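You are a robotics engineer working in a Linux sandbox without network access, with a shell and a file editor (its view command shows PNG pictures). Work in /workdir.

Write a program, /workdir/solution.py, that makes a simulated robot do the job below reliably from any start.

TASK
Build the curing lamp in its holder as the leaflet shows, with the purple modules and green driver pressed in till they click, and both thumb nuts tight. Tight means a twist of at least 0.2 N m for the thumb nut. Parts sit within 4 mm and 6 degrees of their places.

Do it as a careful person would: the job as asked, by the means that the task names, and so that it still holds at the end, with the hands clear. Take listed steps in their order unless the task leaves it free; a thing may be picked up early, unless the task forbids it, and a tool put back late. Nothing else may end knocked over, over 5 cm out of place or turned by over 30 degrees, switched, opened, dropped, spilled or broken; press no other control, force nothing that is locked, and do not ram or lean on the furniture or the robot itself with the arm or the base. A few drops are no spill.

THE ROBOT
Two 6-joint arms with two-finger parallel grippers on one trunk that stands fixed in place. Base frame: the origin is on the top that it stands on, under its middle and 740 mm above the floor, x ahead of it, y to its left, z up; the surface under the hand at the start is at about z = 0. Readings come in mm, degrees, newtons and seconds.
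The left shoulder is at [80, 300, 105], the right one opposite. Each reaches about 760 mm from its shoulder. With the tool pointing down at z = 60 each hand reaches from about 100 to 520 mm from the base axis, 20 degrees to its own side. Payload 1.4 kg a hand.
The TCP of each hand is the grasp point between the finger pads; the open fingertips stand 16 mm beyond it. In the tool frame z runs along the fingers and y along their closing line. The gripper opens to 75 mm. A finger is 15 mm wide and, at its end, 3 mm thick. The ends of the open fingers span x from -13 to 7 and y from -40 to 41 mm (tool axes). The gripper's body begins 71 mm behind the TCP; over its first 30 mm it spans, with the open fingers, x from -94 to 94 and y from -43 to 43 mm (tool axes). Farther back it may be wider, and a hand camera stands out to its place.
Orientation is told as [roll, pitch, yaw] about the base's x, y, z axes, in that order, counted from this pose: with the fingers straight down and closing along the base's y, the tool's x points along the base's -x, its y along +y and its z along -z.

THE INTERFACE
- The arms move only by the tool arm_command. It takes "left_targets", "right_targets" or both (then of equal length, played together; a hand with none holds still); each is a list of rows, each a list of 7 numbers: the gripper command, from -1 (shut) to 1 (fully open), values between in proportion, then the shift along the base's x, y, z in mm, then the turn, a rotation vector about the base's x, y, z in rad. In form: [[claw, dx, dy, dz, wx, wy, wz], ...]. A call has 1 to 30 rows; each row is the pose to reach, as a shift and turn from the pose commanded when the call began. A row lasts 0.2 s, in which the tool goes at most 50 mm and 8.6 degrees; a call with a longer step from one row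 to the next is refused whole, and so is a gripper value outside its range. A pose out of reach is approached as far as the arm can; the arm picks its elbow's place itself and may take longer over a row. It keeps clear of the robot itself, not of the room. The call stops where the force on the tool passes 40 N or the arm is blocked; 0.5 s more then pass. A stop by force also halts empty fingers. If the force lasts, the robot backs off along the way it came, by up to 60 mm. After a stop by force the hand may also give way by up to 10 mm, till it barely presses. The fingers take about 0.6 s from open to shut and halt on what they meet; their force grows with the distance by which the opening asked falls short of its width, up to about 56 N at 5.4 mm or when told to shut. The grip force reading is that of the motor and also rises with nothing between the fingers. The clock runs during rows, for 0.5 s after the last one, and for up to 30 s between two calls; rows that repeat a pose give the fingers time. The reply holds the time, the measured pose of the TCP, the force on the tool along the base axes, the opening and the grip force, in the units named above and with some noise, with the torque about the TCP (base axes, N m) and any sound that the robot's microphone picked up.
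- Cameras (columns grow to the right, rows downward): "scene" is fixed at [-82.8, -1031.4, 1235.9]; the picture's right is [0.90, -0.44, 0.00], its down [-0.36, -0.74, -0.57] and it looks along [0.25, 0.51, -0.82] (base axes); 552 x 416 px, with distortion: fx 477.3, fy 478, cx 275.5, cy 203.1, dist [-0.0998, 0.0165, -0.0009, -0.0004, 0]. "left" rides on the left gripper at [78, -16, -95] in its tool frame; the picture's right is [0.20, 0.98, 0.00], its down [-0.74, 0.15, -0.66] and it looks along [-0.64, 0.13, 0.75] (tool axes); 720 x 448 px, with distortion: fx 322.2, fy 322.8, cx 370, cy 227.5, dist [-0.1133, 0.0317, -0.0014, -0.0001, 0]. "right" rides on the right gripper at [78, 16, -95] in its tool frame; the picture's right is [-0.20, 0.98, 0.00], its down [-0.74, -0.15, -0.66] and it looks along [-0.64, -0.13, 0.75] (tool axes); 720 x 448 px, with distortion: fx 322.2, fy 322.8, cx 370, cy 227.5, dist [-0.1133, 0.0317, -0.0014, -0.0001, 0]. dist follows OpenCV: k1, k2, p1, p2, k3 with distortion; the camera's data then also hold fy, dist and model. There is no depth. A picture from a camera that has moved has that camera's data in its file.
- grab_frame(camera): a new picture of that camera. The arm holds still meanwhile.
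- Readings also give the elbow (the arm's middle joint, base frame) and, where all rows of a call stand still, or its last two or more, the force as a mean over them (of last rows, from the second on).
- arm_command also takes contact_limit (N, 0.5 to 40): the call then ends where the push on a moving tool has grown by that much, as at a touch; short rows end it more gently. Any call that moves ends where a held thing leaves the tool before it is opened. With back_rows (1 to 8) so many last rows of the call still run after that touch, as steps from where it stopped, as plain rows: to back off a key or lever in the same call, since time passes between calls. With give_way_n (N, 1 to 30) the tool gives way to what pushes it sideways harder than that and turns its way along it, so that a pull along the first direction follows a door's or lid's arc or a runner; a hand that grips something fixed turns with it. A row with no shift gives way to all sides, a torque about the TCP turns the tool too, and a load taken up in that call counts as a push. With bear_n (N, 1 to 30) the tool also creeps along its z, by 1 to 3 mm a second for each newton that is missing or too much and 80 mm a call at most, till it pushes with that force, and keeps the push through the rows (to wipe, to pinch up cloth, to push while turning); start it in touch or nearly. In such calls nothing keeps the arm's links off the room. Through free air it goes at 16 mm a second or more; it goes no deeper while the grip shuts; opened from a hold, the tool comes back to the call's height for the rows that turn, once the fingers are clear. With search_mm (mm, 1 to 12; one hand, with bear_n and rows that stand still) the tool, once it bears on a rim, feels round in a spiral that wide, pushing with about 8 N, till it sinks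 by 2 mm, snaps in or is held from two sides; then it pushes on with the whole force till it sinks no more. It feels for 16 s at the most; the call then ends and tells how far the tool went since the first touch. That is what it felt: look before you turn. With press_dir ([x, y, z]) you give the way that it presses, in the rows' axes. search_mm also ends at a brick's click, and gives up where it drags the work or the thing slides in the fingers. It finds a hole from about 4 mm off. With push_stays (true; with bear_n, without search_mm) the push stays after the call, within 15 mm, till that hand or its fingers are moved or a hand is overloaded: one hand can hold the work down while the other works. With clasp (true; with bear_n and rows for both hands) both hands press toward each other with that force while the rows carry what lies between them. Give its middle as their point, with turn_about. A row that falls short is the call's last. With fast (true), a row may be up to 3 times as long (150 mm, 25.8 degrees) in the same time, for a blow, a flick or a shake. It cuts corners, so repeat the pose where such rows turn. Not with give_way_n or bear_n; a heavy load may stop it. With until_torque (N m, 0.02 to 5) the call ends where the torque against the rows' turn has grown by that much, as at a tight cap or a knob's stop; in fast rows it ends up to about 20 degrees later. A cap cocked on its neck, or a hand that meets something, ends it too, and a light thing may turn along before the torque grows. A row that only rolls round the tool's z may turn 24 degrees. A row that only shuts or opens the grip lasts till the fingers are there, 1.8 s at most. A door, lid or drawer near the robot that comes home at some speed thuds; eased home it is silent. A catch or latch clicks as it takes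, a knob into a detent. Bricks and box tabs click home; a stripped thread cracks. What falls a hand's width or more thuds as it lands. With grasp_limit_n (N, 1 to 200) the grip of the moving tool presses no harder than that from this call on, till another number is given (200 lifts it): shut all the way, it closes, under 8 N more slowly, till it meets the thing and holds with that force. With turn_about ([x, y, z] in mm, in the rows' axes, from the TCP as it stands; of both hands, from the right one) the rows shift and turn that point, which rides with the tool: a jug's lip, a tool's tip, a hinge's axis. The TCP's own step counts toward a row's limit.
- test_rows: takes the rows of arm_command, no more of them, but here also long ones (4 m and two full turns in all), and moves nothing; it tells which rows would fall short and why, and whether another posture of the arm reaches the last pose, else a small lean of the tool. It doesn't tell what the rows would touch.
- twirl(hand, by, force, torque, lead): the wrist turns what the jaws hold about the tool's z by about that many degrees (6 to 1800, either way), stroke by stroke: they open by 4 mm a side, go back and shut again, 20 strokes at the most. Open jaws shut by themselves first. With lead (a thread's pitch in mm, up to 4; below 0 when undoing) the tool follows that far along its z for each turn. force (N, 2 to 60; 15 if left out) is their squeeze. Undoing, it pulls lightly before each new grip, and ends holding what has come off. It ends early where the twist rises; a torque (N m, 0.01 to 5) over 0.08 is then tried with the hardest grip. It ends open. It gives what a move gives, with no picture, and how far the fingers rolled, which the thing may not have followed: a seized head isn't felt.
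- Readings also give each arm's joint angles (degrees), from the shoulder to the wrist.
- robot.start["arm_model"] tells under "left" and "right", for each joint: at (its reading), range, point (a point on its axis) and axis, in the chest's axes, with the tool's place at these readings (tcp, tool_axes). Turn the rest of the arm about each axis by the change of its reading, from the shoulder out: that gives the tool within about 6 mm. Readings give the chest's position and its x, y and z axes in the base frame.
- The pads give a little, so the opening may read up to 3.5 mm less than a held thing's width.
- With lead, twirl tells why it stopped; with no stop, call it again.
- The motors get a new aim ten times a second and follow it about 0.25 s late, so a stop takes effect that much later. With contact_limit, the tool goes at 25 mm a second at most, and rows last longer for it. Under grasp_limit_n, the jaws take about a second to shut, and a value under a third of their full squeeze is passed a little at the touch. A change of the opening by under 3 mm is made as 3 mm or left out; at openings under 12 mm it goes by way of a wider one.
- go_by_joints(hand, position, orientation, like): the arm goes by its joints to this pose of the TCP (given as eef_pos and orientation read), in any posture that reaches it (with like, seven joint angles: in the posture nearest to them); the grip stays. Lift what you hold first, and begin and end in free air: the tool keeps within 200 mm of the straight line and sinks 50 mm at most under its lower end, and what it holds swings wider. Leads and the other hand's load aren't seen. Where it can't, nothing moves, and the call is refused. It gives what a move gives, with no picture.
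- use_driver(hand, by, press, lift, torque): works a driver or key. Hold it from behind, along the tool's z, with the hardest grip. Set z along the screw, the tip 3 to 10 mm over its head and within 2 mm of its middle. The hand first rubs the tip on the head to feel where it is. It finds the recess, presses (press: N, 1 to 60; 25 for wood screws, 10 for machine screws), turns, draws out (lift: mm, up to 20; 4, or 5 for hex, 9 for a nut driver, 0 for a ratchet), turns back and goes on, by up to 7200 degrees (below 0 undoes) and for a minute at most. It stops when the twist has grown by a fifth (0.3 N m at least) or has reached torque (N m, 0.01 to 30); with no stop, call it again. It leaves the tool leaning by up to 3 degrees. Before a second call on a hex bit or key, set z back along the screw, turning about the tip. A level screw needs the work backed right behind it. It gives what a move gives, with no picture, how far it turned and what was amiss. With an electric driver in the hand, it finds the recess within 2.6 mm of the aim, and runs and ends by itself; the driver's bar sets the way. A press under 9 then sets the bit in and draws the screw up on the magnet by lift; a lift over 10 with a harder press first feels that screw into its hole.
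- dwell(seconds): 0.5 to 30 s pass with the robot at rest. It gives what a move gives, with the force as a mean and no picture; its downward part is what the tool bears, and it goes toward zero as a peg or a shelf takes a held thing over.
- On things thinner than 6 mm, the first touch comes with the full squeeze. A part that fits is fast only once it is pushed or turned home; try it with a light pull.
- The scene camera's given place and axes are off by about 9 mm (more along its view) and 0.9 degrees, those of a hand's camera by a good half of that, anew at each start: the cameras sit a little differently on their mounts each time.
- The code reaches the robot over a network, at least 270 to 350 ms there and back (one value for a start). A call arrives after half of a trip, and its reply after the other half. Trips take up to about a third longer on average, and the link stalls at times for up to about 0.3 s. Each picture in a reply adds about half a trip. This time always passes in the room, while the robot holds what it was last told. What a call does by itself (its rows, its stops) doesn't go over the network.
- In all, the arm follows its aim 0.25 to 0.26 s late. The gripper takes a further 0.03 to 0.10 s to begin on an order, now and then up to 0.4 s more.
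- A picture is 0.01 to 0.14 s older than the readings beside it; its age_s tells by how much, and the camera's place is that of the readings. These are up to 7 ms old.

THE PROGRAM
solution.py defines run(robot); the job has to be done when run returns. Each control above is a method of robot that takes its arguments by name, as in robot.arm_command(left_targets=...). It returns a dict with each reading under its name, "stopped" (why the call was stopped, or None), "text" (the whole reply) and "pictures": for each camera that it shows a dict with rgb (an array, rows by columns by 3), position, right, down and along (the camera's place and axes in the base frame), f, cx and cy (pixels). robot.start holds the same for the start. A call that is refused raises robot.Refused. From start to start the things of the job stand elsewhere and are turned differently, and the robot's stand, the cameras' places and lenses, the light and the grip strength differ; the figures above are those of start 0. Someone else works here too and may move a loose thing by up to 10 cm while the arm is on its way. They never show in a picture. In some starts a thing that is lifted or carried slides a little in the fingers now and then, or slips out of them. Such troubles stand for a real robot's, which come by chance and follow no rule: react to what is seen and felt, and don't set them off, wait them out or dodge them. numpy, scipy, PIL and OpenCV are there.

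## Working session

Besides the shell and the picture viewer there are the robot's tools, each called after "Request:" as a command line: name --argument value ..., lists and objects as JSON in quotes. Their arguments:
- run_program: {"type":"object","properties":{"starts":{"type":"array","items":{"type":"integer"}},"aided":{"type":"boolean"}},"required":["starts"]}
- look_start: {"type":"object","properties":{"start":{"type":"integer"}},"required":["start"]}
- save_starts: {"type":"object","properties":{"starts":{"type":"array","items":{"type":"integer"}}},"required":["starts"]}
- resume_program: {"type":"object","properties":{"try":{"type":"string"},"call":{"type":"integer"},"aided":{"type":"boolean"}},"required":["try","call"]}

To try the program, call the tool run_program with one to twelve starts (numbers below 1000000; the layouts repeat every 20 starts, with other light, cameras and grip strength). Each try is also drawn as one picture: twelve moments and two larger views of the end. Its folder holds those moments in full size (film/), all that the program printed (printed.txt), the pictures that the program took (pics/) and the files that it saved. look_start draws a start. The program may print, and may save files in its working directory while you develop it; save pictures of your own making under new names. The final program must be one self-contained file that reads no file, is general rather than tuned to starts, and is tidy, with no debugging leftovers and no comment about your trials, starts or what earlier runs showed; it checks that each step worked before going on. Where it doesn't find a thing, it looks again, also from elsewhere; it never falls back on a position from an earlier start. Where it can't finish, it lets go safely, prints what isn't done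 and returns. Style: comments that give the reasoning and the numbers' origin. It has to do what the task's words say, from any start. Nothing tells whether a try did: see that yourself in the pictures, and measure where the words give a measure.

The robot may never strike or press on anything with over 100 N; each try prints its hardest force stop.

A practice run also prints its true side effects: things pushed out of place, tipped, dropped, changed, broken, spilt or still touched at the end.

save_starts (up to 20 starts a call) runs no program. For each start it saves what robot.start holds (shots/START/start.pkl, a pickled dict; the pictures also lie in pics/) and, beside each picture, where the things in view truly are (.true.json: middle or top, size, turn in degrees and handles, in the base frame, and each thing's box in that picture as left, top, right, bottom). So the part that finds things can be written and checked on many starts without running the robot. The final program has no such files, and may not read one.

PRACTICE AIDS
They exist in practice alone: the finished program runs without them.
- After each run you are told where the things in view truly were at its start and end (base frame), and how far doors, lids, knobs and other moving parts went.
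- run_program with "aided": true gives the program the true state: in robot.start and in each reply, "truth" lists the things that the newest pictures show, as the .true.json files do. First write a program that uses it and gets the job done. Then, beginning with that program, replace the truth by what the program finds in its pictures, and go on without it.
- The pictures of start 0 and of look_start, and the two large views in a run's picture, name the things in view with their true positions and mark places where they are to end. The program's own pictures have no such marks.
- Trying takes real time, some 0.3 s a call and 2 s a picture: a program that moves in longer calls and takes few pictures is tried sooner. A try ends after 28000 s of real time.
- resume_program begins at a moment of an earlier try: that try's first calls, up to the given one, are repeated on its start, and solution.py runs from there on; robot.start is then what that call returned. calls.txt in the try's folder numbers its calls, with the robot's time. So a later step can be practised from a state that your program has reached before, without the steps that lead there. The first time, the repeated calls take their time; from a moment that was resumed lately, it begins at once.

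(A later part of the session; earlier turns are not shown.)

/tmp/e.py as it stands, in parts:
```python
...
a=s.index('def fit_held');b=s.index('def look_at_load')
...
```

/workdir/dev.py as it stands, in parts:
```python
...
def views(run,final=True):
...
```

View /workdir/v/m.png

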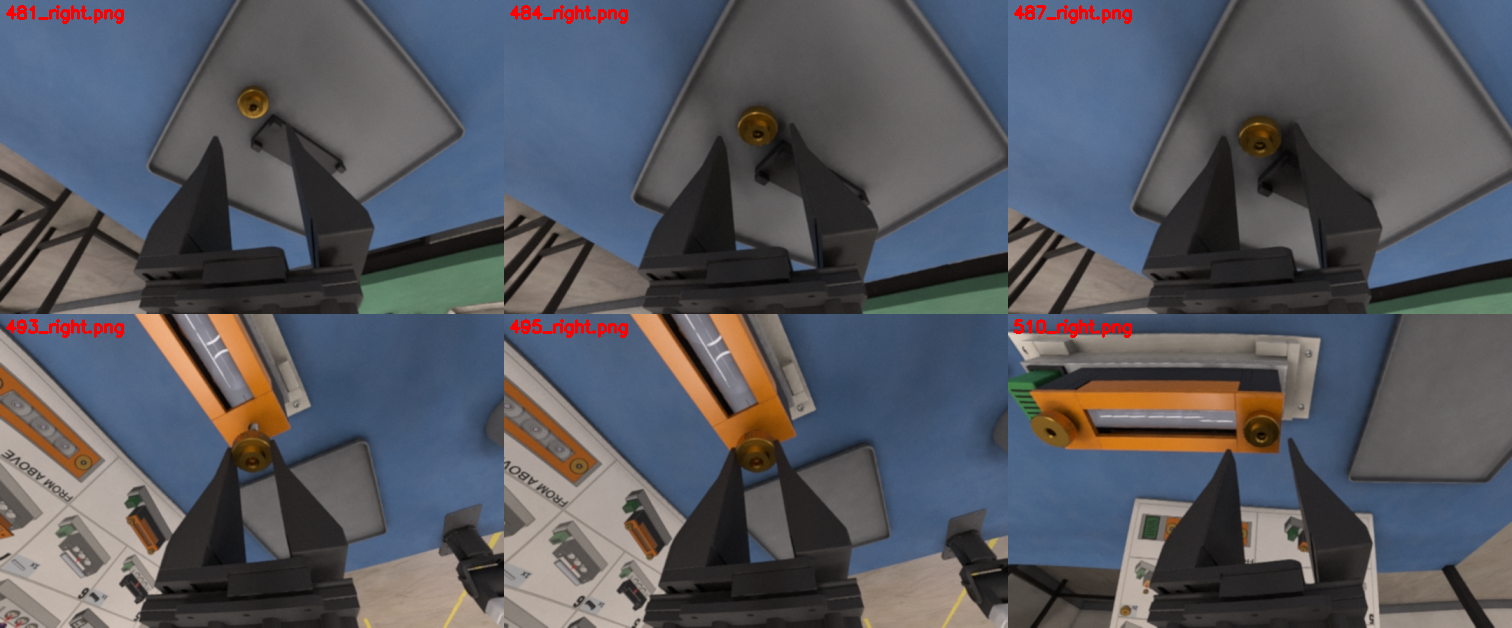

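```bash
cd /workdir; python - <<'EOF'
import glob,cv2,numpy as np
fs=sorted(glob.glob('runs/052_start508/pics/*.png'))[-28:]
ims=[]
for f in fs:
    im=cv2.imread(f)[40:290,240:490];im=(255*(im/255)**.7).astype(np.uint8);cv2.putText(im,f[-13:-10],(3,18),0,.6,(0,0,255),2);ims.append(im)
cv2.imwrite('v/m.png',np.vstack([np.hstack(ims[i:i+7]) for i in range(0,28,7)]))
EOF
grep -n "def nut_shape" -A10 src/c_parts.py
```

```text
71:def nut_shape():
72-    shape = Shape(2)
73-    shape.roller(0 * Z, 6.2 * Z, 7.0)
74-    shape.roller(6.2 * Z, 15.45 * Z, 13.0, ANY)  # it mirrors what is round it
75-    shape.circle(15.5 * Z, 3.4, DARK, mark=True)
76-    return shape
77-
78-
79-def driver_shape():
80-    shape = Shape(2.5)
81-    shape.box((-21.6, -12.6, 0.7), (21.6, 12.6, 35.65), GREEN)  # the outline lies on the rounded edges
```

View /workdir/v/m.png

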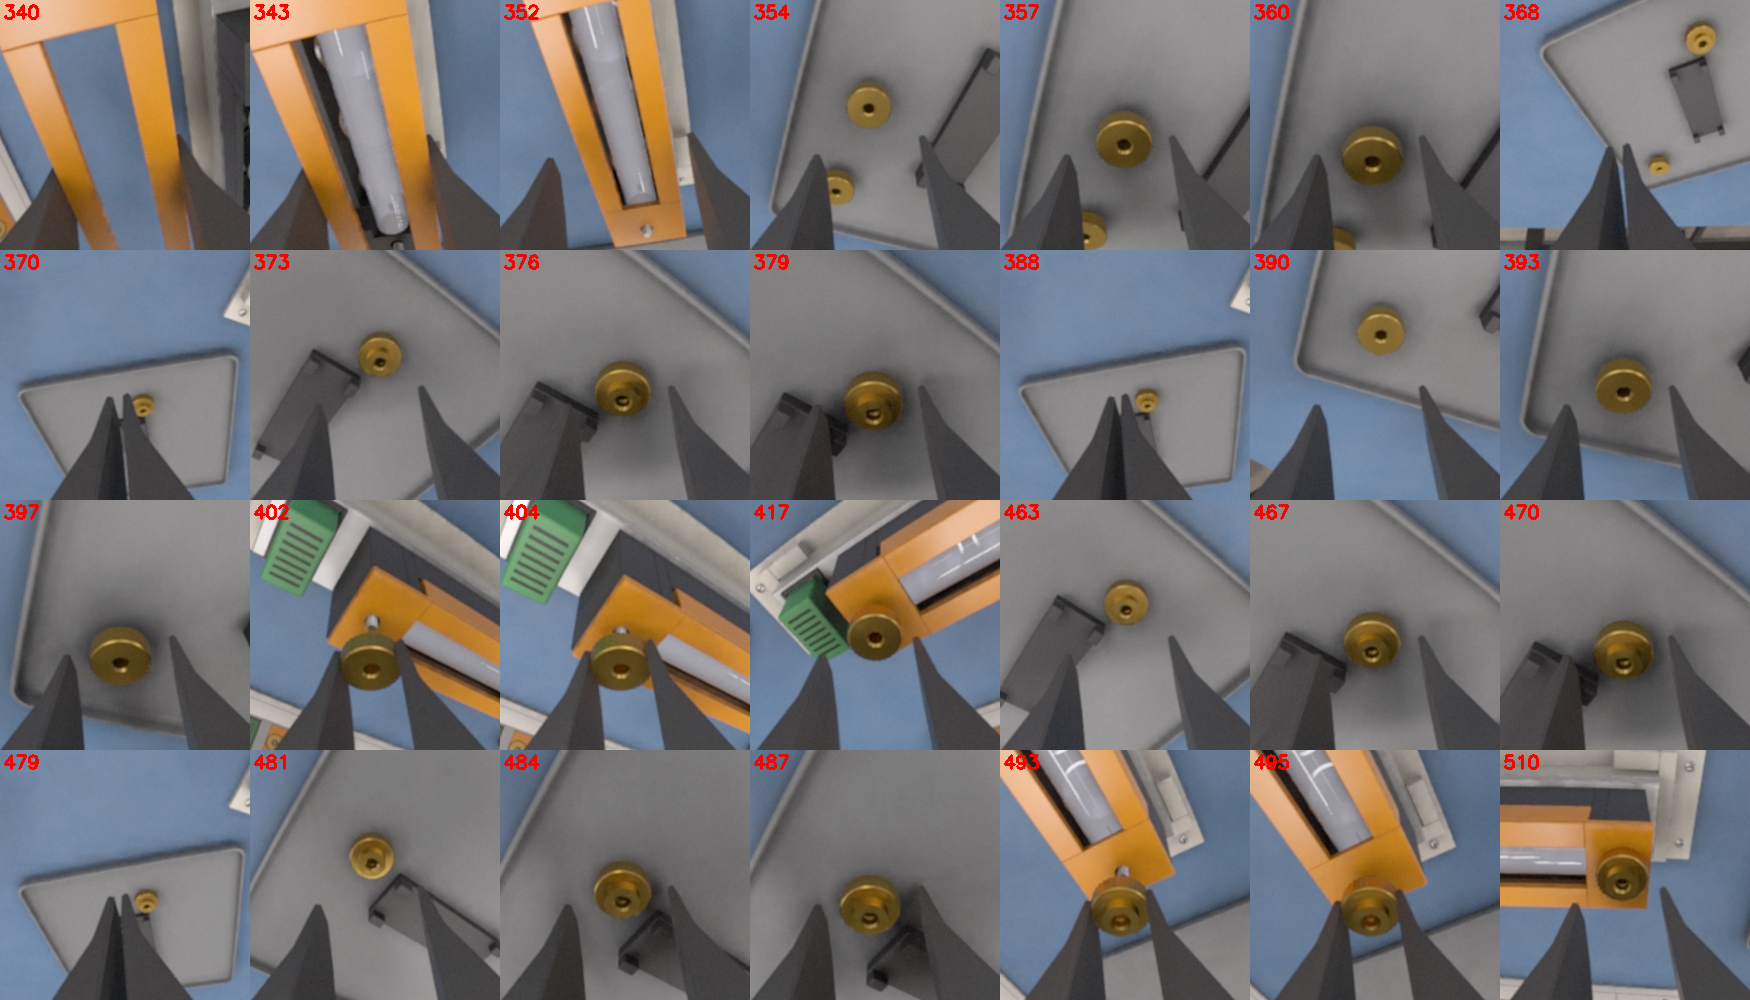

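```bash
cd /workdir; for f in runs/0*/say.txt; do awk -v f=$f '/^== /{k=$2"_"$3} /^LOST/{print f,k,$0}' $f; done | cut -c6-190; ls runs/*/say.txt | wc -l; sed -n 60,135p src/g_plan.py; sed -n 25,70p src/c_parts.py | grep -A9 "def module_shape\|def reflector_shape"; python - <<'EOF'
from dev import *
V=views('047_start308');a=V[-1].arm;print(a.linkage.limits,a.linkage.foot)
EOF
```

```text
020_start38/say.txt thumb_nut LOST 0.0 [ 315.5 -363.9  224.5] ('TRUE', [304.0, -364.0, 15.0], -100.0, 52, -3.0)
024_start58/say.txt hood_right LOST 0.0 [312.9  58.9 162.4] ('TRUE', [375.0, -283.0, 16.0], -77.0, 0, 4.0)
028_start50/say.txt housing_right LOST 0.0 [333.5 -60.1 139. ] ('TRUE', [340.0, -12.0, 32.0], -77.0, 0, 4.0)
031_start80/say.txt light_module LOST 0.0 [214.2  47.6  95.8] ('TRUE', [189.0, 21.0, 11.0], -109.0, 0, 4.0)
031_start80/say.txt light_module LOST 0.0 [244.6 -59.1  98.4] ('TRUE', [223.0, 2.0, 11.0], -43.0, 0, 4.0)
031_start80/say.txt light_module LOST 0.0 [244.9  62.3  94.9] ('TRUE', [235.0, 36.0, 16.0], 82.0, 90, -1.0)
031_start80/say.txt driver_right LOST 0.0 [ 282.3 -484.1  107.6] ('TRUE', [276.0, -526.0, 18.0], -91.0, 0, 0.0)
031_start80/say.txt reflector_right LOST 0.0 [280.2 -54.1 104.5] ('TRUE', [250.0, 1.0, 18.0], -104.0, 0, 4.0)
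031_start80/say.txt reflector_right LOST 0.0 [261.8 -73.7 105. ] ('TRUE', [255.0, -36.0, 18.0], -112.0, 0, 4.0)
031_start80/say.txt reflector_right LOST 0.0 [295.5  63.7 101.1] ('TRUE', [306.0, 53.0, 20.0], 66.0, 90, -3.0)
031_start80/say.txt housing_right LOST 0.0 [363.2 -55.1 157.8] ('TRUE', [354.0, -65.0, 42.0], -66.0, 0, 14.0)
031_start80/say.txt rod_lens LOST 0.0 [ 327.7 -620.1   67.9] ('TRUE', [324.0, -634.0, 22.0], -52.0, 90, 12.0)
031_start80/say.txt hood_right LOST 0.0 [ 386.4 -647.8   72.3] ('TRUE', [392.0, -665.0, 16.0], -87.0, 0, 4.0)
031_start80/say.txt thumb_nut LOST 0.0 [ 263.8 -597.5   67.5] ('TRUE', [262.0, -654.0, 12.0], -92.0, 0, 4.0)
031_start82/say.txt light_module LOST 0.0 [257.4 292.4  96.3] ('TRUE', [266.0, 331.0, 11.0], -106.0, 0, 4.0)
031_start82/say.txt light_module LOST 0.0 [259.3 263.1  97.8] ('TRUE', [241.0, 235.0, 11.0], -108.0, 0, 4.0)
031_start82/say.txt light_module LOST 0.0 [255.8 287.   98.7] ('TRUE', [266.0, 303.0, 11.0], -113.0, 0, 4.0)
031_start82/say.txt driver_right LOST 0.0 [ 282.3 -234.8  108.4] ('TRUE', [257.0, -259.0, 18.0], -180.0, 87, 0.0)
031_start82/say.txt reflector_left LOST 0.0 [298.1 187.2 108.2] ('TRUE', [292.0, 179.0, 18.0], -106.0, 0, 4.0)
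031_start82/say.txt reflector_left LOST 0.0 [290.5  75.1 133.1] ('TRUE', [320.0, 170.0, 18.0], 44.0, 180, 4.0)
031_start82/say.txt reflector_left LOST 0.0 [287.7  52.9 153.4] ('TRUE', [314.0, 82.0, 14.0], -114.0, 0, 0.0)
031_start82/say.txt housing_left LOST 0.0 [374.9 174.1  96.3] ('TRUE', [406.0, 193.0, 36.0], -118.0, 81, 4.0)
031_start82/say.txt rod_lens LOST 0.0 [ 329.8 -301.3   87.6] ('TRUE', [327.0, -336.0, 23.0], -11.0, 91, 10.0)
031_start82/say.txt hood_right LOST 0.0 [ 366.9 -319.1   76.4] ('TRUE', [384.0, -364.0, 22.0], -100.0, 6, 1.0)
031_start82/say.txt thumb_nut LOST 0.0 [ 241.  -385.3   71.3] ('TRUE', [238.0, -413.0, 12.0], -104.0, 0, 4.0)
031_start82/say.txt thumb_nut LOST 0.0 [ 250.5 -358.7   71.1] ('TRUE', [259.0, -382.0, 12.0], -81.0, 0, 4.0)
031_start87/say.txt light_module LOST 0.0 [ 224.5 -120.9   96.8] ('TRUE', [214.0, -85.0, 11.0], -68.0, 0, 4.0)
031_start87/say.txt light_module LOST 0.0 [ 245.7 -151.3  107.7] ('TRUE', [214.0, -85.0, 11.0], -68.0, 0, 4.0)
031_start87/say.txt light_module LOST 0.0 [ 250.2 -152.6  125.6] ('TRUE', [237.0, -114.0, 11.0], -71.0, 0, 4.0)
031_start87/say.txt driver_right LOST 0.0 [ 291.3 -436.2  106.9] ('TRUE', [294.0, -484.0, 18.0], -115.0, 0, 0.0)
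031_start87/say.txt reflector_right LOST 0.0 [ 270.8 -112.5  110.7] ('TRUE', [280.0, -60.0, 18.0], -69.0, 0, 4.0)
031_start87/say.txt reflector_right LOST 0.0 [244.3 -18.4 103. ] ('TRUE', [237.0, -52.0, 21.0], -112.0, 90, 1.0)
031_start87/say.txt reflector_right LOST 0.0 [248.1 -32.8 104.8] ('TRUE', [238.0, -52.0, 21.0], -112.0, 90, 1.0)
031_start87/say.txt housing_right LOST 0.0 [ 349.7 -114.4   99.4] ('TRUE', [330.0, -44.0, 39.0], -85.0, 4, 4.0)
031_start87/say.txt rod_lens LOST 0.0 [ 290.1 -604.2   67.8] ('TRUE', [308.0, -613.0, 25.0], 171.0, 95, 5.0)
031_start87/say.txt hood_right LOST 0.0 [ 349.2 -614.    67.2] ('TRUE', [352.0, -664.0, 16.0], -116.0, 0, 4.0)
031_start87/say.txt thumb_nut LOST 0.0 [ 199.9 -616.1   69.8] ('TRUE', [222.0, -610.0, 12.0], -117.0, 0, 4.0)
031_start87/say.txt thumb_nut LOST 0.0 [ 214.9 -529.8   68.5] ('TRUE', [212.0, -581.0, 12.0], -106.0, 0, 4.0)
031_start89/say.txt light_module LOST 0.0 [184.1  31.8  96.2] ('TRUE', [170.0, 64.0, 11.0], -104.0, 0, 4.0)
031_start89/say.txt light_module LOST 0.0 [181.7  26.8  97. ] ('TRUE', [170.0, 61.0, 11.0], -104.0, 0, 4.0)
031_start89/say.txt light_module LOST 0.0 [189.1 -50.6  98.5] ('TRUE', [161.0, -6.0, 11.0], -105.0, 0, 4.0)
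031_start89/say.txt driver_right LOST 0.0 [ 202.6 -608.4  104.5] ('TRUE', [195.0, -622.0, 22.0], -45.0, 0, 4.0)
031_start89/say.txt reflector_right LOST 0.0 [256.6 -36.7 104.4] ('TRUE', [246.0, 3.0, 18.0], -110.0, 0, 4.0)
031_start89/say.txt reflector_right LOST 0.0 [240.4 -75.3 103.7] ('TRUE', [230.0, -49.0, 18.0], -115.0, 0, 4.0)
031_start89/say.txt reflector_right LOST 0.0 [ 278.2 -103.6  114. ] ('TRUE', [230.0, -49.0, 18.0], -115.0, 0, 4.0)
031_start89/say.txt housing_right LOST 0.0 [331.5 -56.8 143.6] ('TRUE', [372.0, -56.0, 36.0], -124.0, 23, 0.0)
031_start89/say.txt rod_lens LOST 0.0 [ 297.2 -622.6   67.6] ('TRUE', [302.0, -645.0, 14.0], -145.0, 90, 1.0)
031_start89/say.txt hood_right LOST 0.0 [ 357.8 -616.3   69.6] ('TRUE', [337.0, -617.0, 16.0], -50.0, 0, 4.0)
031_start89/say.txt thumb_nut LOST 0.0 [ 247.  -603.5   68.1] ('TRUE', [206.0, -670.0, 12.0], -62.0, 180, 4.0)
031_start89/say.txt thumb_nut LOST 0.0 [ 268.2 -655.7   69.1] ('TRUE', [206.0, -670.0, 12.0], -62.0, 180, 4.0)
032_start80/say.txt rod_lens LOST 0.0 [ 319.6 -648.7   97.9] ('TRUE', [321.0, -670.0, 22.0], 2.0, 90, 10.0)
032_start80/say.txt housing_right LOST 0.0 [ 363.8 -112.1  161.2] ('TRUE', [380.0, -57.0, 41.0], -55.0, 8, 0.0)
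032_start80/say.txt rod_lens LOST 0.0 [ 321.9 -629.4   95.8] ('TRUE', [319.0, -638.0, 22.0], -5.0, 90, 11.0)
032_start80/say.txt hood_right LOST 0.0 [ 391.1 -623.9  102.8] ('TRUE', [407.0, -634.0, 16.0], -85.0, 0, 4.0)
032_start80/say.txt rod_lens LOST 0.0 [ 354.4 -596.    95.4] ('TRUE', [304.0, -599.0, 20.0], -28.0, 95, 1.0)
032_start80/say.txt hood_right LOST 0.0 [ 399.1 -602.8  101.5] ('TRUE', [405.0, -614.0, 16.0], -76.0, 0, 4.0)
032_start82/say.txt rod_lens LOST 0.0 [ 305.9 -372.7   97.7] ('TRUE', [310.0, -412.0, 22.0], -48.0, 90, 12.0)
032_start82/say.txt housing_left LOST 0.0 [373.9 189.7 122.8] ('TRUE', [385.0, 208.0, 32.0], -119.0, 0, 4.0)
032_start82/say.txt rod_lens LOST 0.0 [ 309.1 -364.7   98.6] ('TRUE', [312.0, -402.0, 22.0], -58.0, 90, 12.0)
032_start82/say.txt hood_right LOST 0.0 [ 367.8 -309.5  100.8] ('TRUE', [384.0, -361.0, 22.0], -100.0, 6, 1.0)
032_start82/say.txt rod_lens LOST 0.0 [ 338.7 -270.1   97.4] ('TRUE', [342.0, -305.0, 24.0], 75.0, 95, 8.0)
032_start82/say.txt hood_right LOST 0.0 [ 379.1 -204.4  116.6] ('TRUE', [395.0, -237.0, 12.0], -95.0, 0, 0.0)
032_start87/say.txt rod_lens LOST 0.0 [ 281.9 -626.3   94.4] ('TRUE', [289.0, -632.0, 22.0], -46.0, 90, 12.0)
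032_start87/say.txt housing_right LOST 0.0 [ 356.6 -140.3  119.4] ('TRUE', [364.0, -73.0, 42.0], -32.0, 6, 4.0)
032_start87/say.txt rod_lens LOST 0.0 [ 291.6 -607.4   95.9] ('TRUE', [306.0, -602.0, 22.0], -113.0, 90, 12.0)
032_start87/say.txt hood_right LOST 0.0 [ 333.8 -648.3   99.4] ('TRUE', [349.0, -636.0, 16.0], -104.0, 0, 4.0)
032_start87/say.txt rod_lens LOST 0.0 [ 312.8 -567.    96.9] ('TRUE', [313.0, -572.0, 23.0], 159.0, 91, 8.0)
032_start87/say.txt hood_right LOST 0.0 [ 345.4 -606.8   93.7] ('TRUE', [355.0, -612.0, 20.0], -93.0, 4, 2.0)
032_start89/say.txt rod_lens LOST 0.0 [ 289.5 -646.2   96.1] ('TRUE', [278.0, -671.0, 22.0], 26.0, 90, 12.0)
032_start89/say.txt housing_right LOST 0.0 [322.9 -27.2 112. ] ('TRUE', [303.0, 22.0, 32.0], -100.0, 0, 4.0)
032_start89/say.txt rod_lens LOST 0.0 [ 288.8 -630.5   94.9] ('TRUE', [287.0, -649.0, 26.0], -165.0, 100, 2.0)
032_start89/say.txt hood_right LOST 0.0 [ 340.8 -570.4   96.4] ('TRUE', [351.0, -603.0, 21.0], -40.0, 13, 4.0)
032_start89/say.txt rod_lens LOST 0.0 [ 319.9 -614.6   96.1] ('TRUE', [297.0, -616.0, 14.0], -121.0, 90, 0.0)
035_start80/say.txt light_module LOST 30.3 [ 306.6 -316.3   95.5] ('TRUE', [310.0, -315.0, 54.0], -169.0, 0, 47.0)
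035_start80/say.txt light_module LOST 30.3 [ 306.5 -276.6   76. ] ('TRUE', [310.0, -275.0, 54.0], -139.0, 0, 47.0)
035_start80/say.txt driver_right LOST 33.0 [ 305.  -402.3  103.6] ('TRUE', [310.0, -400.0, 65.0], -91.0, 0, 47.0)
035_start80/say.txt reflector_right LOST 39.4 [ 307.5 -315.   113.3] ('TRUE', [452.0, -527.0, 16.0], 65.0, 90, -7.0)
035_start80/say.txt reflector_right LOST 40.1 [ 306.2 -274.1   93.2] ('TRUE', [309.0, -275.0, 65.0], -152.0, 0, 51.0)
035_start82/say.txt light_module LOST 30.5 [ 294.4 -120.    96.4] ('TRUE', [309.0, -116.0, 56.0], -103.0, 2, 49.0)
035_start82/say.txt light_module LOST 30.5 [294.6 -79.   77.8] ('TRUE', [310.0, -74.0, 54.0], -152.0, 0, 47.0)
035_start82/say.txt driver_right LOST 51.0 [ 293.7 -204.9  106. ] ('TRUE', [307.0, -265.0, 18.0], 90.0, 106, 0.0)
110
        return np.linalg.norm(spines[0][:, None] - spines[1], axis=-1).min() < room


class Grasp:
    """The tool's pose in a part's frame. The hand may lean about the closing line, which adds reach.

    Where others stand close by, it may open with less to spare, or take a long part off its middle.
    """

    def __init__(self, kind, yaw, lean, spare=18, aside=0):
        self.kind, self.lean = kind, lean
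        self.width = kind.size[0 if yaw else 1]
        self.opening = self.width + spare
        self.cost = (lean / 8) ** 2 + (18 - spare) / 2 + abs(aside) / 2
        # The part's axis passes the middle of the pads' share of it, 10 mm from the tips at most.
        pose = hand_at(0 * Z, yaw, lean)
        pads = apply(pose, (0, 0, 16 - min(kind.size[2] - kind.tip, 20) / 2))
        self.pose = shifted(pose, at(-pads[0], aside - pads[1], kind.tip - apply(pose, (6.2, 0, 16))[2]))


def clearance(tool, opening, things):
    """Least distance of the hand and its camera from the things, and from the table."""
    hand, back = hand_shape(opening), inverse(tool)
    least = min(20, apply(tool, CAMERA.points)[:, 2].min() - 20)
    tips = apply(tool, hand.points[hand.points[:, 2] > 0])
    for thing in things:
        points = apply(back @ thing.pose, thing.shape.points)
        points = points[(np.abs(points[:, 0]) < 130) & (np.abs(points[:, 1]) < 90)]
        if len(points):
            least = min(least, hand.distance(points).min(), CAMERA.distance(points).min(),
                        thing.shape.distance(apply(inverse(thing.pose), tips)).min())
    return least


def effort(arm, tool, opening, lift, things):
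    """A cost for holding a part in this pose: infinite where the hand can't be, high where it is tight."""
    postures = [arm.solve(shifted(tool, height * Z)) for height in (0, lift)]
    room = min(arm.linkage.room(joints) for joints in postures)
    # Nearer than this to the swivel, the hand or its camera would meet the arm's own foot.
    inner = np.linalg.norm((apply(tool, [(0, 0, 0), (100, 0, -90), (-90, 0, -90)]) - arm.linkage.foot)[:, :2], axis=1)
    if room < 2 or inner.min() < 90:
        return np.inf
    gap = clearance(tool, opening, things)
    if gap < 1.5:
        return np.inf
    # A nearly straight elbow holds the tool unsteadily, and a nut needs room to turn clockwise.
    elbow, roll = postures[0][[2, 5]]
    return 30 / gap + 10 / room + 200 / (inner.min() - 80) + max(40 - elbow, 0) ** 2 / 25 + abs(roll + 40) / 50


def easiest(arm, pose, grasp, opening, lift, things):
    """The best of a part's equivalent poses for this grasp, with its cost."""
    poses = [pose @ upright(0 * Z, yaw) for yaw in grasp.kind.turns]
    costs = [effort(arm, turned @ grasp.pose, opening, lift, things) for turned in poses]
    return min(costs), poses[np.argmin(costs)]


class Transfer:
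    """One way to take a part from where it stands to a goal."""

    def __init__(self, arm, grasp, part, goal, things):
        self.arm, self.grasp, self.part, self.goal = arm, grasp, part, None
        self.cost, self.origin = easiest(arm, part.pose, grasp, grasp.opening, 15, things)
        if self.cost < np.inf:
            cost, self.goal = easiest(arm, goal, grasp, grasp.width + 10, part.kind.guide + 6, things)
            self.cost += cost + grasp.cost


def best_transfer(arms, part, goal, things):
    kind, ways = part.kind, []
    for spare, aside in [(18, 0), (10, 0)] + [(spare, aside) for spare in (18, 10) for aside in (-25, 25) if kind.long]:
        ways += [Transfer(arm, Grasp(kind, yaw, lean, spare, aside), part, goal, things)
                 for arm in arms for yaw in kind.grasps for lean in range(0, 31, 6)]
        if min(way.cost for way in ways) < 30:  # roomy enough
            break
    return min(ways, key=lambda way: way.cost)
def module_shape():
    shape = Shape(2)
    shape.roller(0.8 * Z, 13.1 * Z, 11.81, PURPLE)  # the outline lies on the chamfers
    shape.circle(13.9 * Z, 8.53, BRIGHT, mark=True)
    return shape


def reflector_shape():
    shape = Shape(2)
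    shape.roller(0 * Z, 27.8 * Z, 16.5, ANY, ends=False)
    shape.circle(-0.4 * Z, 16.5, ANY, -Z)
    for radius in (16.5, 14.9):
        shape.circle(27.85 * Z, radius, ANY, mark=True)
    return shape


[[-148.  173.]
 [ -88.  118.]
 [   2.  175.]
 [ -88.   88.]
 [   2.  178.]
 [-118.  118.]] [  60.1 -299.9   64.2]
```

```bash
cd /workdir; sed -n 8,125p src/b_shape.py; sed -n 56,147p src/d_picture.py; sed -n 79,88p src/c_parts.py
```

```text
BRIGHT = -DARK
GOLD = np.array([-0.5, -0.3, 0.8])
ORANGE = np.array([-0.8, 0.0, 0.8])
PURPLE = np.array([-0.5, 1.0, -0.5])
GREEN = np.array([0.6, -1.0, 0.4])
ON_BLUE = np.array([-0.8, 0.0, 0.8])
PALE = np.array([0.0, -0.2, -0.8])
ANY = np.zeros(3)  # a step of either sign and any colour


class Shape:
    """Convex solids and sample points on edges, in the thing's own frame.

    A sample has a place, a tangent, an outward direction, the normals of the
    two faces that meet there, and colour weights. It shows as an outline where
    just one of the faces is turned to the eye. A mark on a face gives that
    face's normal and a zero vector, so the same rule serves for both.
    """

    def __init__(self, spacing=4.0, one_colour=True):
        self.spacing, self.one_colour = spacing, one_colour
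        self.samples = np.zeros((0, 6, 3))
        self.solids = []
        self.corners = []
        self.rollers = []

    def add(self, *fields):
        self.samples = np.concatenate([self.samples, np.stack(np.broadcast_arrays(*fields), 1)])

    def line(self, start, end, face, other, colour, out=None):
        start, end = np.array(start, float), np.array(end, float)
        length = np.linalg.norm(end - start)
        count = max(2, int(length / self.spacing))
        margin = min(0.3, 1.5 / length)  # corners are blurred in a picture
        along = np.linspace(margin, 1 - margin, count)[:, None]
        out = face + other if out is None else out
        self.add(start + along * (end - start), (end - start) / length, out, face, other, colour)

    def circle(self, middle, radius, colour, face=Z, hollow=False, mark=False):
        """The edge between a flat face and a round wall, or a round mark."""
        count = max(12, int(2 * np.pi * radius / self.spacing))
        angle = np.arange(count)[:, None] * 2 * np.pi / count
        first = Z if abs(face[2]) < 0.5 else Y
        radial = np.cos(angle) * np.cross(first, face) + np.sin(angle) * first
        wall = -radial if hollow else radial
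        self.add(middle + radius * radial, np.cross(face, radial), wall if mark else wall + face,
                 face, 0 * wall if mark else wall, colour)

    def rectangle(self, middle, half, colour, face=Z, hollow=False, mark=False):
        """The same for a level rectangle."""
        for out, across in ((X, Y), (-X, Y), (Y, X), (-Y, X)):
            centre = middle + out * (np.abs(out[:2]) @ half)
            reach = across * (across[:2] @ half)
            wall = -out if hollow else out
            self.line(centre - reach, centre + reach, face, 0 * wall if mark else wall, colour,
                      wall if mark else None)

    def fill(self, corners, colour=None):
        """Adds the convex hull of the corners as a solid, and with a colour its edges too."""
        corners = np.array(corners, float)
        hull = ConvexHull(corners)
        planes = hull.equations
        self.solids.append(planes[np.unique(planes.round(4) + 0.0, axis=0, return_index=True)[1]])
        self.corners.append(corners)
        if colour is None:
            return
        for face, neighbours in enumerate(hull.neighbors):
            for opposite, other in enumerate(neighbours):
                if other > face and planes[face, :3] @ planes[other, :3] < 0.9999:
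                    start, end = corners[np.sort(np.delete(hull.simplices[face], opposite))]
                    self.line(start, end, planes[face, :3], planes[other, :3], colour)

    def box(self, low, high, colour=None):
        self.fill([np.where(pick, high, low) for pick in np.ndindex(2, 2, 2)], colour)

    def roller(self, start, end, radius, colour=None, ends=True, solid=True):
        """A cylinder. Where its sides show depends on the eye, so they are kept apart."""
        start, end = np.array(start, float), np.array(end, float)
        axis = unit(end - start)
        if solid:
            angle = np.arange(12)[:, None] * np.pi / 6
            first = Z if abs(axis[2]) < 0.5 else Y
            ring = radius * (np.cos(angle) * np.cross(first, axis) + np.sin(angle) * first)
            self.fill(np.r_[start + ring, end + ring])
        if colour is not None:
            self.rollers.append((start, end, radius, colour))
            if ends:
                self.circle(start, radius, colour, -axis)
                self.circle(end, radius, colour, axis)

    def seen_from(self, eye):
        """Samples that show from this eye: places, tangents, outward directions, colours."""
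        sides = Shape(self.spacing)
        for start, end, radius, colour in self.rollers:
            axis = unit(end - start)
            across = eye - start - axis * dot(eye - start, axis)
            share = min(radius / np.linalg.norm(across), 1.0)
            toward = unit(across)
            for sign in (-1, 1):
                out = share * toward + sign * np.sqrt(1 - share ** 2) * np.cross(axis, toward)
                sides.line(start + radius * out, end + radius * out, toward, -toward, colour, out)
        place, tangent, out, face, other, colour = np.concatenate([self.samples, sides.samples]).transpose(1, 0, 2)
        keep = (dot(face, eye - place) > 0) != (dot(other, eye - place) > 0)
        place, tangent, out, face, other, colour = (a[keep] for a in (place, tangent, out, face, other, colour))
        # A mark only needs a free view. On a thing of one colour an outline also
        # needs something else behind it, or it has no contrast.
        mark = ~other.any(axis=1) | (not self.one_colour)
        beside = unit(np.cross(tangent, eye - place))
        beside *= np.sign(dot(beside, out))[:, None]
        probe = np.where(mark[:, None], place + 0.5 * unit(eye - place), place + beside)
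        keep = ~self.blocks(eye, probe, np.where(mark, 1.0, 9.0))
        return place[keep], tangent[keep], beside[keep], colour[keep]

    def blocks(self, eye, points, reach=1.0, margin=0.0):
        """Whether the line of sight to each point (reach: how far along it) meets a solid."""
        hidden = np.zeros(len(points), bool)
        for planes in self.solids:
            room = margin - planes[:, :3] @ eye - planes[:, 3]
        """The shape's samples that this picture should show, with pixels and normals.

        covers lists (shape, pose) of what may stand in the way, in the camera's frame too.
        """
        place, tangent, out, colour = shape.seen_from(inverse(pose)[:3, 3])
        points = apply(pose, place)
        pixels = self.pixels(points)
        keep = self.inside(pixels) & (points[:, 2] > 15)
        for cover, where in covers:
            back = inverse(where)
            keep[keep] = ~cover.blocks(back[:3, 3], apply(back, points[keep]), margin=1.0)
        place, tangent, out, colour, pixels = (a[keep] for a in (place, tangent, out, colour, pixels))
        along = unit(self.pixels(apply(pose, place + 0.1 * tangent)) - pixels)
        normal = along[:, ::-1] * [-1, 1]
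        normal *= np.sign(dot(normal, self.pixels(apply(pose, place + 0.1 * out)) - pixels))[:, None]
        return place, pixels, normal, colour

    def find_edges(self, pixels, normal, colour, reach):
        """Offset along each normal of the best step of the right colour, and its height."""
        pitch = 0.5
        offsets = np.arange(-reach - 1.5, reach + 1.6, pitch)
        spots = (pixels[:, None, None] + offsets[:, None, None] * normal[:, None, None]
                 + np.array([-1.5, 0, 1.5])[:, None] * (normal[:, ::-1] * [-1, 1])[:, None, None])
        profile = sample(self.rgb, spots.reshape(len(pixels), -1, 2), cv2.INTER_CUBIC)
        profile = profile.reshape(len(pixels), -1, 3, 3).mean(axis=2)
        rise, offsets = weigh(profile[:, 4:] - profile[:, :-4], colour[:, None]), offsets[2:-2]
        peak = (rise[:, 1:-1] >= rise[:, :-2]) & (rise[:, 1:-1] > rise[:, 2:]) & (rise[:, 1:-1] > 0)
        # The root keeps a strong edge far off from outbidding a fair one close by.
        merit = peak * np.sqrt(np.abs(rise[:, 1:-1])) * np.exp(-0.5 * (offsets[1:-1] / reach) ** 2)
        row, best = np.arange(len(pixels)), merit.argmax(axis=1) + 1
        before, height, after = rise[row, best - 1], rise[row, best], rise[row, best + 1]
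        fine = np.clip(0.5 * (before - after) / (before - 2 * height + after - 1e-9), -0.5, 0.5)
        return offsets[best] + pitch * fine, np.where(peak.any(axis=1), height, 0)

    def slide(self, shape, pose, covers, shifts, gap):
        """Tries the shape at each shift; returns the best contrast across its edges and that pose."""
        place, pixels, normal, colour = self.outline(shape, pose, covers)
        some = np.arange(len(place))
        if np.linalg.matrix_rank(shifts) == 1:  # edges that run along the shifts tell nothing
            some = some[np.abs(dot(normal, unit(self.pixels(apply(pose, place) + unit(shifts[0])) - pixels))) > 0.6]
        if len(some) < 6:
            return -1.0, pose
        some = some[np.linspace(0, len(some) - 1, min(len(some), 90)).astype(int)]
        pixels = self.pixels(apply(pose, place[some]) + shifts[:, None])
        step = sample(self.tone, pixels + gap * normal[some]) - sample(self.tone, pixels - gap * normal[some])
        contrast = np.tanh(weigh(step, colour[some]) / 0.3).mean(axis=1)  # no single edge may outbid the rest
        return contrast.max(), shifted(pose, shifts[contrast.argmax()])


class Fit:
    """A shape's pose in a picture's camera frame, from its edges and what was expected.

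    spread gives the standard deviations of the expectation (mm and degrees, in
    the shape's axes). The result holds the pose, the information that the
    edges alone gave (with the step to their own optimum weighted by it), and
    the share of the expected edges that were there. That share is about 0.8 in a
    right fit and under 0.5 in a wrong one; the limits that are set on it lie between.
    """

    MIN_STEP = 4.0  # grey levels; the grain of the cameras stays below this
    NOISE = 1.5     # px a sample; far above its scatter, as neighbours err alike

    def __init__(self, picture, shape, expected, spread, covers=(), reach=6, start=None):
        self.pose = expected if start is None else start
        self.information, self.pull = np.zeros((6, 6)), np.zeros(6)
        self.share, self.count = 0.0, 0
        prior = np.diag(1 / np.asarray(spread, float) ** 2)
        for span in [r for r in (20, 14, 9, 6, 4, 3) if r <= reach] + [2, 2]:
            place, pixels, normal, colour = picture.outline(shape, self.pose, covers)
            if len(place) < 8:
                self.share, self.count = 0.0, 0
                return
            offset, height = picture.find_edges(pixels, normal, colour, span)
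            trust = np.clip(height / self.MIN_STEP - 1, 0, 2) / 2
            goal = pixels + offset[:, None] * normal
            slope = np.stack([dot(picture.pixels(apply(self.pose @ nudge(step), place)) - pixels, normal) / 0.01
                              for step in 0.01 * np.eye(6)], axis=1)
            for scale in (span, span / 2, span / 4, span / 4):
                miss = dot(goal - picture.pixels(apply(self.pose, place)), normal)
                weight = trust / (1 + (miss / scale) ** 2) ** 2 / self.NOISE ** 2
                self.information = slope.T @ (slope * weight[:, None])
                self.pull = slope.T @ (weight * miss)
                step = np.linalg.solve(self.information + prior,
                                       self.pull - prior @ step_of(inverse(expected) @ self.pose))
                self.pose = self.pose @ nudge(step)
                self.pull -= self.information @ step
        self.found = (trust > 0) & (np.abs(miss) < 1.0)
        self.place, self.normal = place, normal
        self.count = int(self.found.sum())
        self.share = self.count / len(place)


def driver_shape():
    shape = Shape(2.5)
    shape.box((-21.6, -12.6, 0.7), (21.6, 12.6, 35.65), GREEN)  # the outline lies on the rounded edges
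    for slot in range(-3, 4):
        shape.rectangle(at(5 * slot, 0, 36.2), np.array([1.0, 9.0]), DARK, mark=True)
    return shape


def housing_shape():
    shape = Shape(3)
```

```bash
cd /workdir; rm -rf src_v4; cp -r src src_v4; sed -n 126,179p src/b_shape.py; grep -n "def \|^[A-Z]" src/a_geom.py | head -40; cat ed.py
```

```text
            rate = (points - eye) @ planes[:, :3].T
            cross = room / np.where(np.abs(rate) < 1e-9, 1e-9, rate)
            enter = np.where(rate <= -1e-9, cross, 0).max(axis=1, initial=0)
            leave = np.where(rate > -1e-9, cross, np.inf).min(axis=1)
            hidden |= enter < np.minimum(leave, reach)
        return hidden

    def blank(self):
        """The same solids, with no edges to go by."""
        shape = Shape()
        shape.solids, shape.corners = self.solids, self.corners
        return shape

    @cached_property
    def points(self):
        """Corners and points on edges, for checks of clearance."""
        return np.concatenate(self.corners + [self.samples[:, 0]])

    def distance(self, points):
        """Distance of points from the solids; below zero inside, and never too large."""
        return np.min([(points @ planes[:, :3].T + planes[:, 3]).max(axis=-1) for planes in self.solids], axis=0)


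class Assembly:
    """Several shapes that act as one. members lists (shape, pose)."""

    def __init__(self, *members):
        self.members = list(members)

    def seen_from(self, eye):
        found = []
        for member in self.members:
            shape, pose = member
            place, tangent, out, colour = shape.seen_from(apply(inverse(pose), eye))
            place = apply(pose, place)
            keep = ~Assembly(*(other for other in self.members if other is not member)).blocks(eye, place, margin=0.3)
            found.append([a[keep] for a in (place, tangent @ pose[:3, :3].T, out @ pose[:3, :3].T, colour)])
        return [np.concatenate(field) for field in zip(*found)]

    def blocks(self, eye, points, margin=0.0):
        hidden = np.zeros(len(points), bool)
        for shape, pose in self.members:
            back = inverse(pose)
            hidden |= shape.blocks(apply(back, eye), apply(back, points), margin=margin)
        return hidden

    @property
    def points(self):
        return np.concatenate([apply(pose, shape.points) for shape, pose in self.members])

    def distance(self, points):
        return np.min([shape.distance(apply(inverse(pose), points)) for shape, pose in self.members], axis=0)


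3:The readings of the arms are some degrees off, while the parts have about a
12:Each step is checked, by the click, a light pull, the twist or a look. After a
15:Lengths are in mm, angles in degrees and forces in N, where nothing else is said.
30:X, Y, Z = np.eye(3)
31:DEG = np.pi / 180
34:def turn(vector):
39:def turn_vector(rotation):
43:def frame(place=(0, 0, 0), rotation=np.eye(3)):
49:def upright(place, yaw=0.0):
53:def inverse(pose):
57:def apply(pose, points):
61:def nudge(step):
66:def step_of(pose):
70:def carry(pose):
77:def shifted(pose, shift):
81:def yaw_of(pose):
85:def bearing(vector):
89:def wrap(angle, period=360):
93:def unit(vector):
97:def dot(a, b):
def sub(f,a,b):
    s=open(f'/workdir/src/{f}.py').read();assert s.count(a)==1,(f,a,s.count(a));open(f'/workdir/src/{f}.py','w').write(s.replace(a,b))
def between(f,a,b,new):
    s=open(f'/workdir/src/{f}.py').read();i=s.index(a);j=s.index(b,i) if b else len(s);open(f'/workdir/src/{f}.py','w').write(s[:i]+new+s[j:])
```

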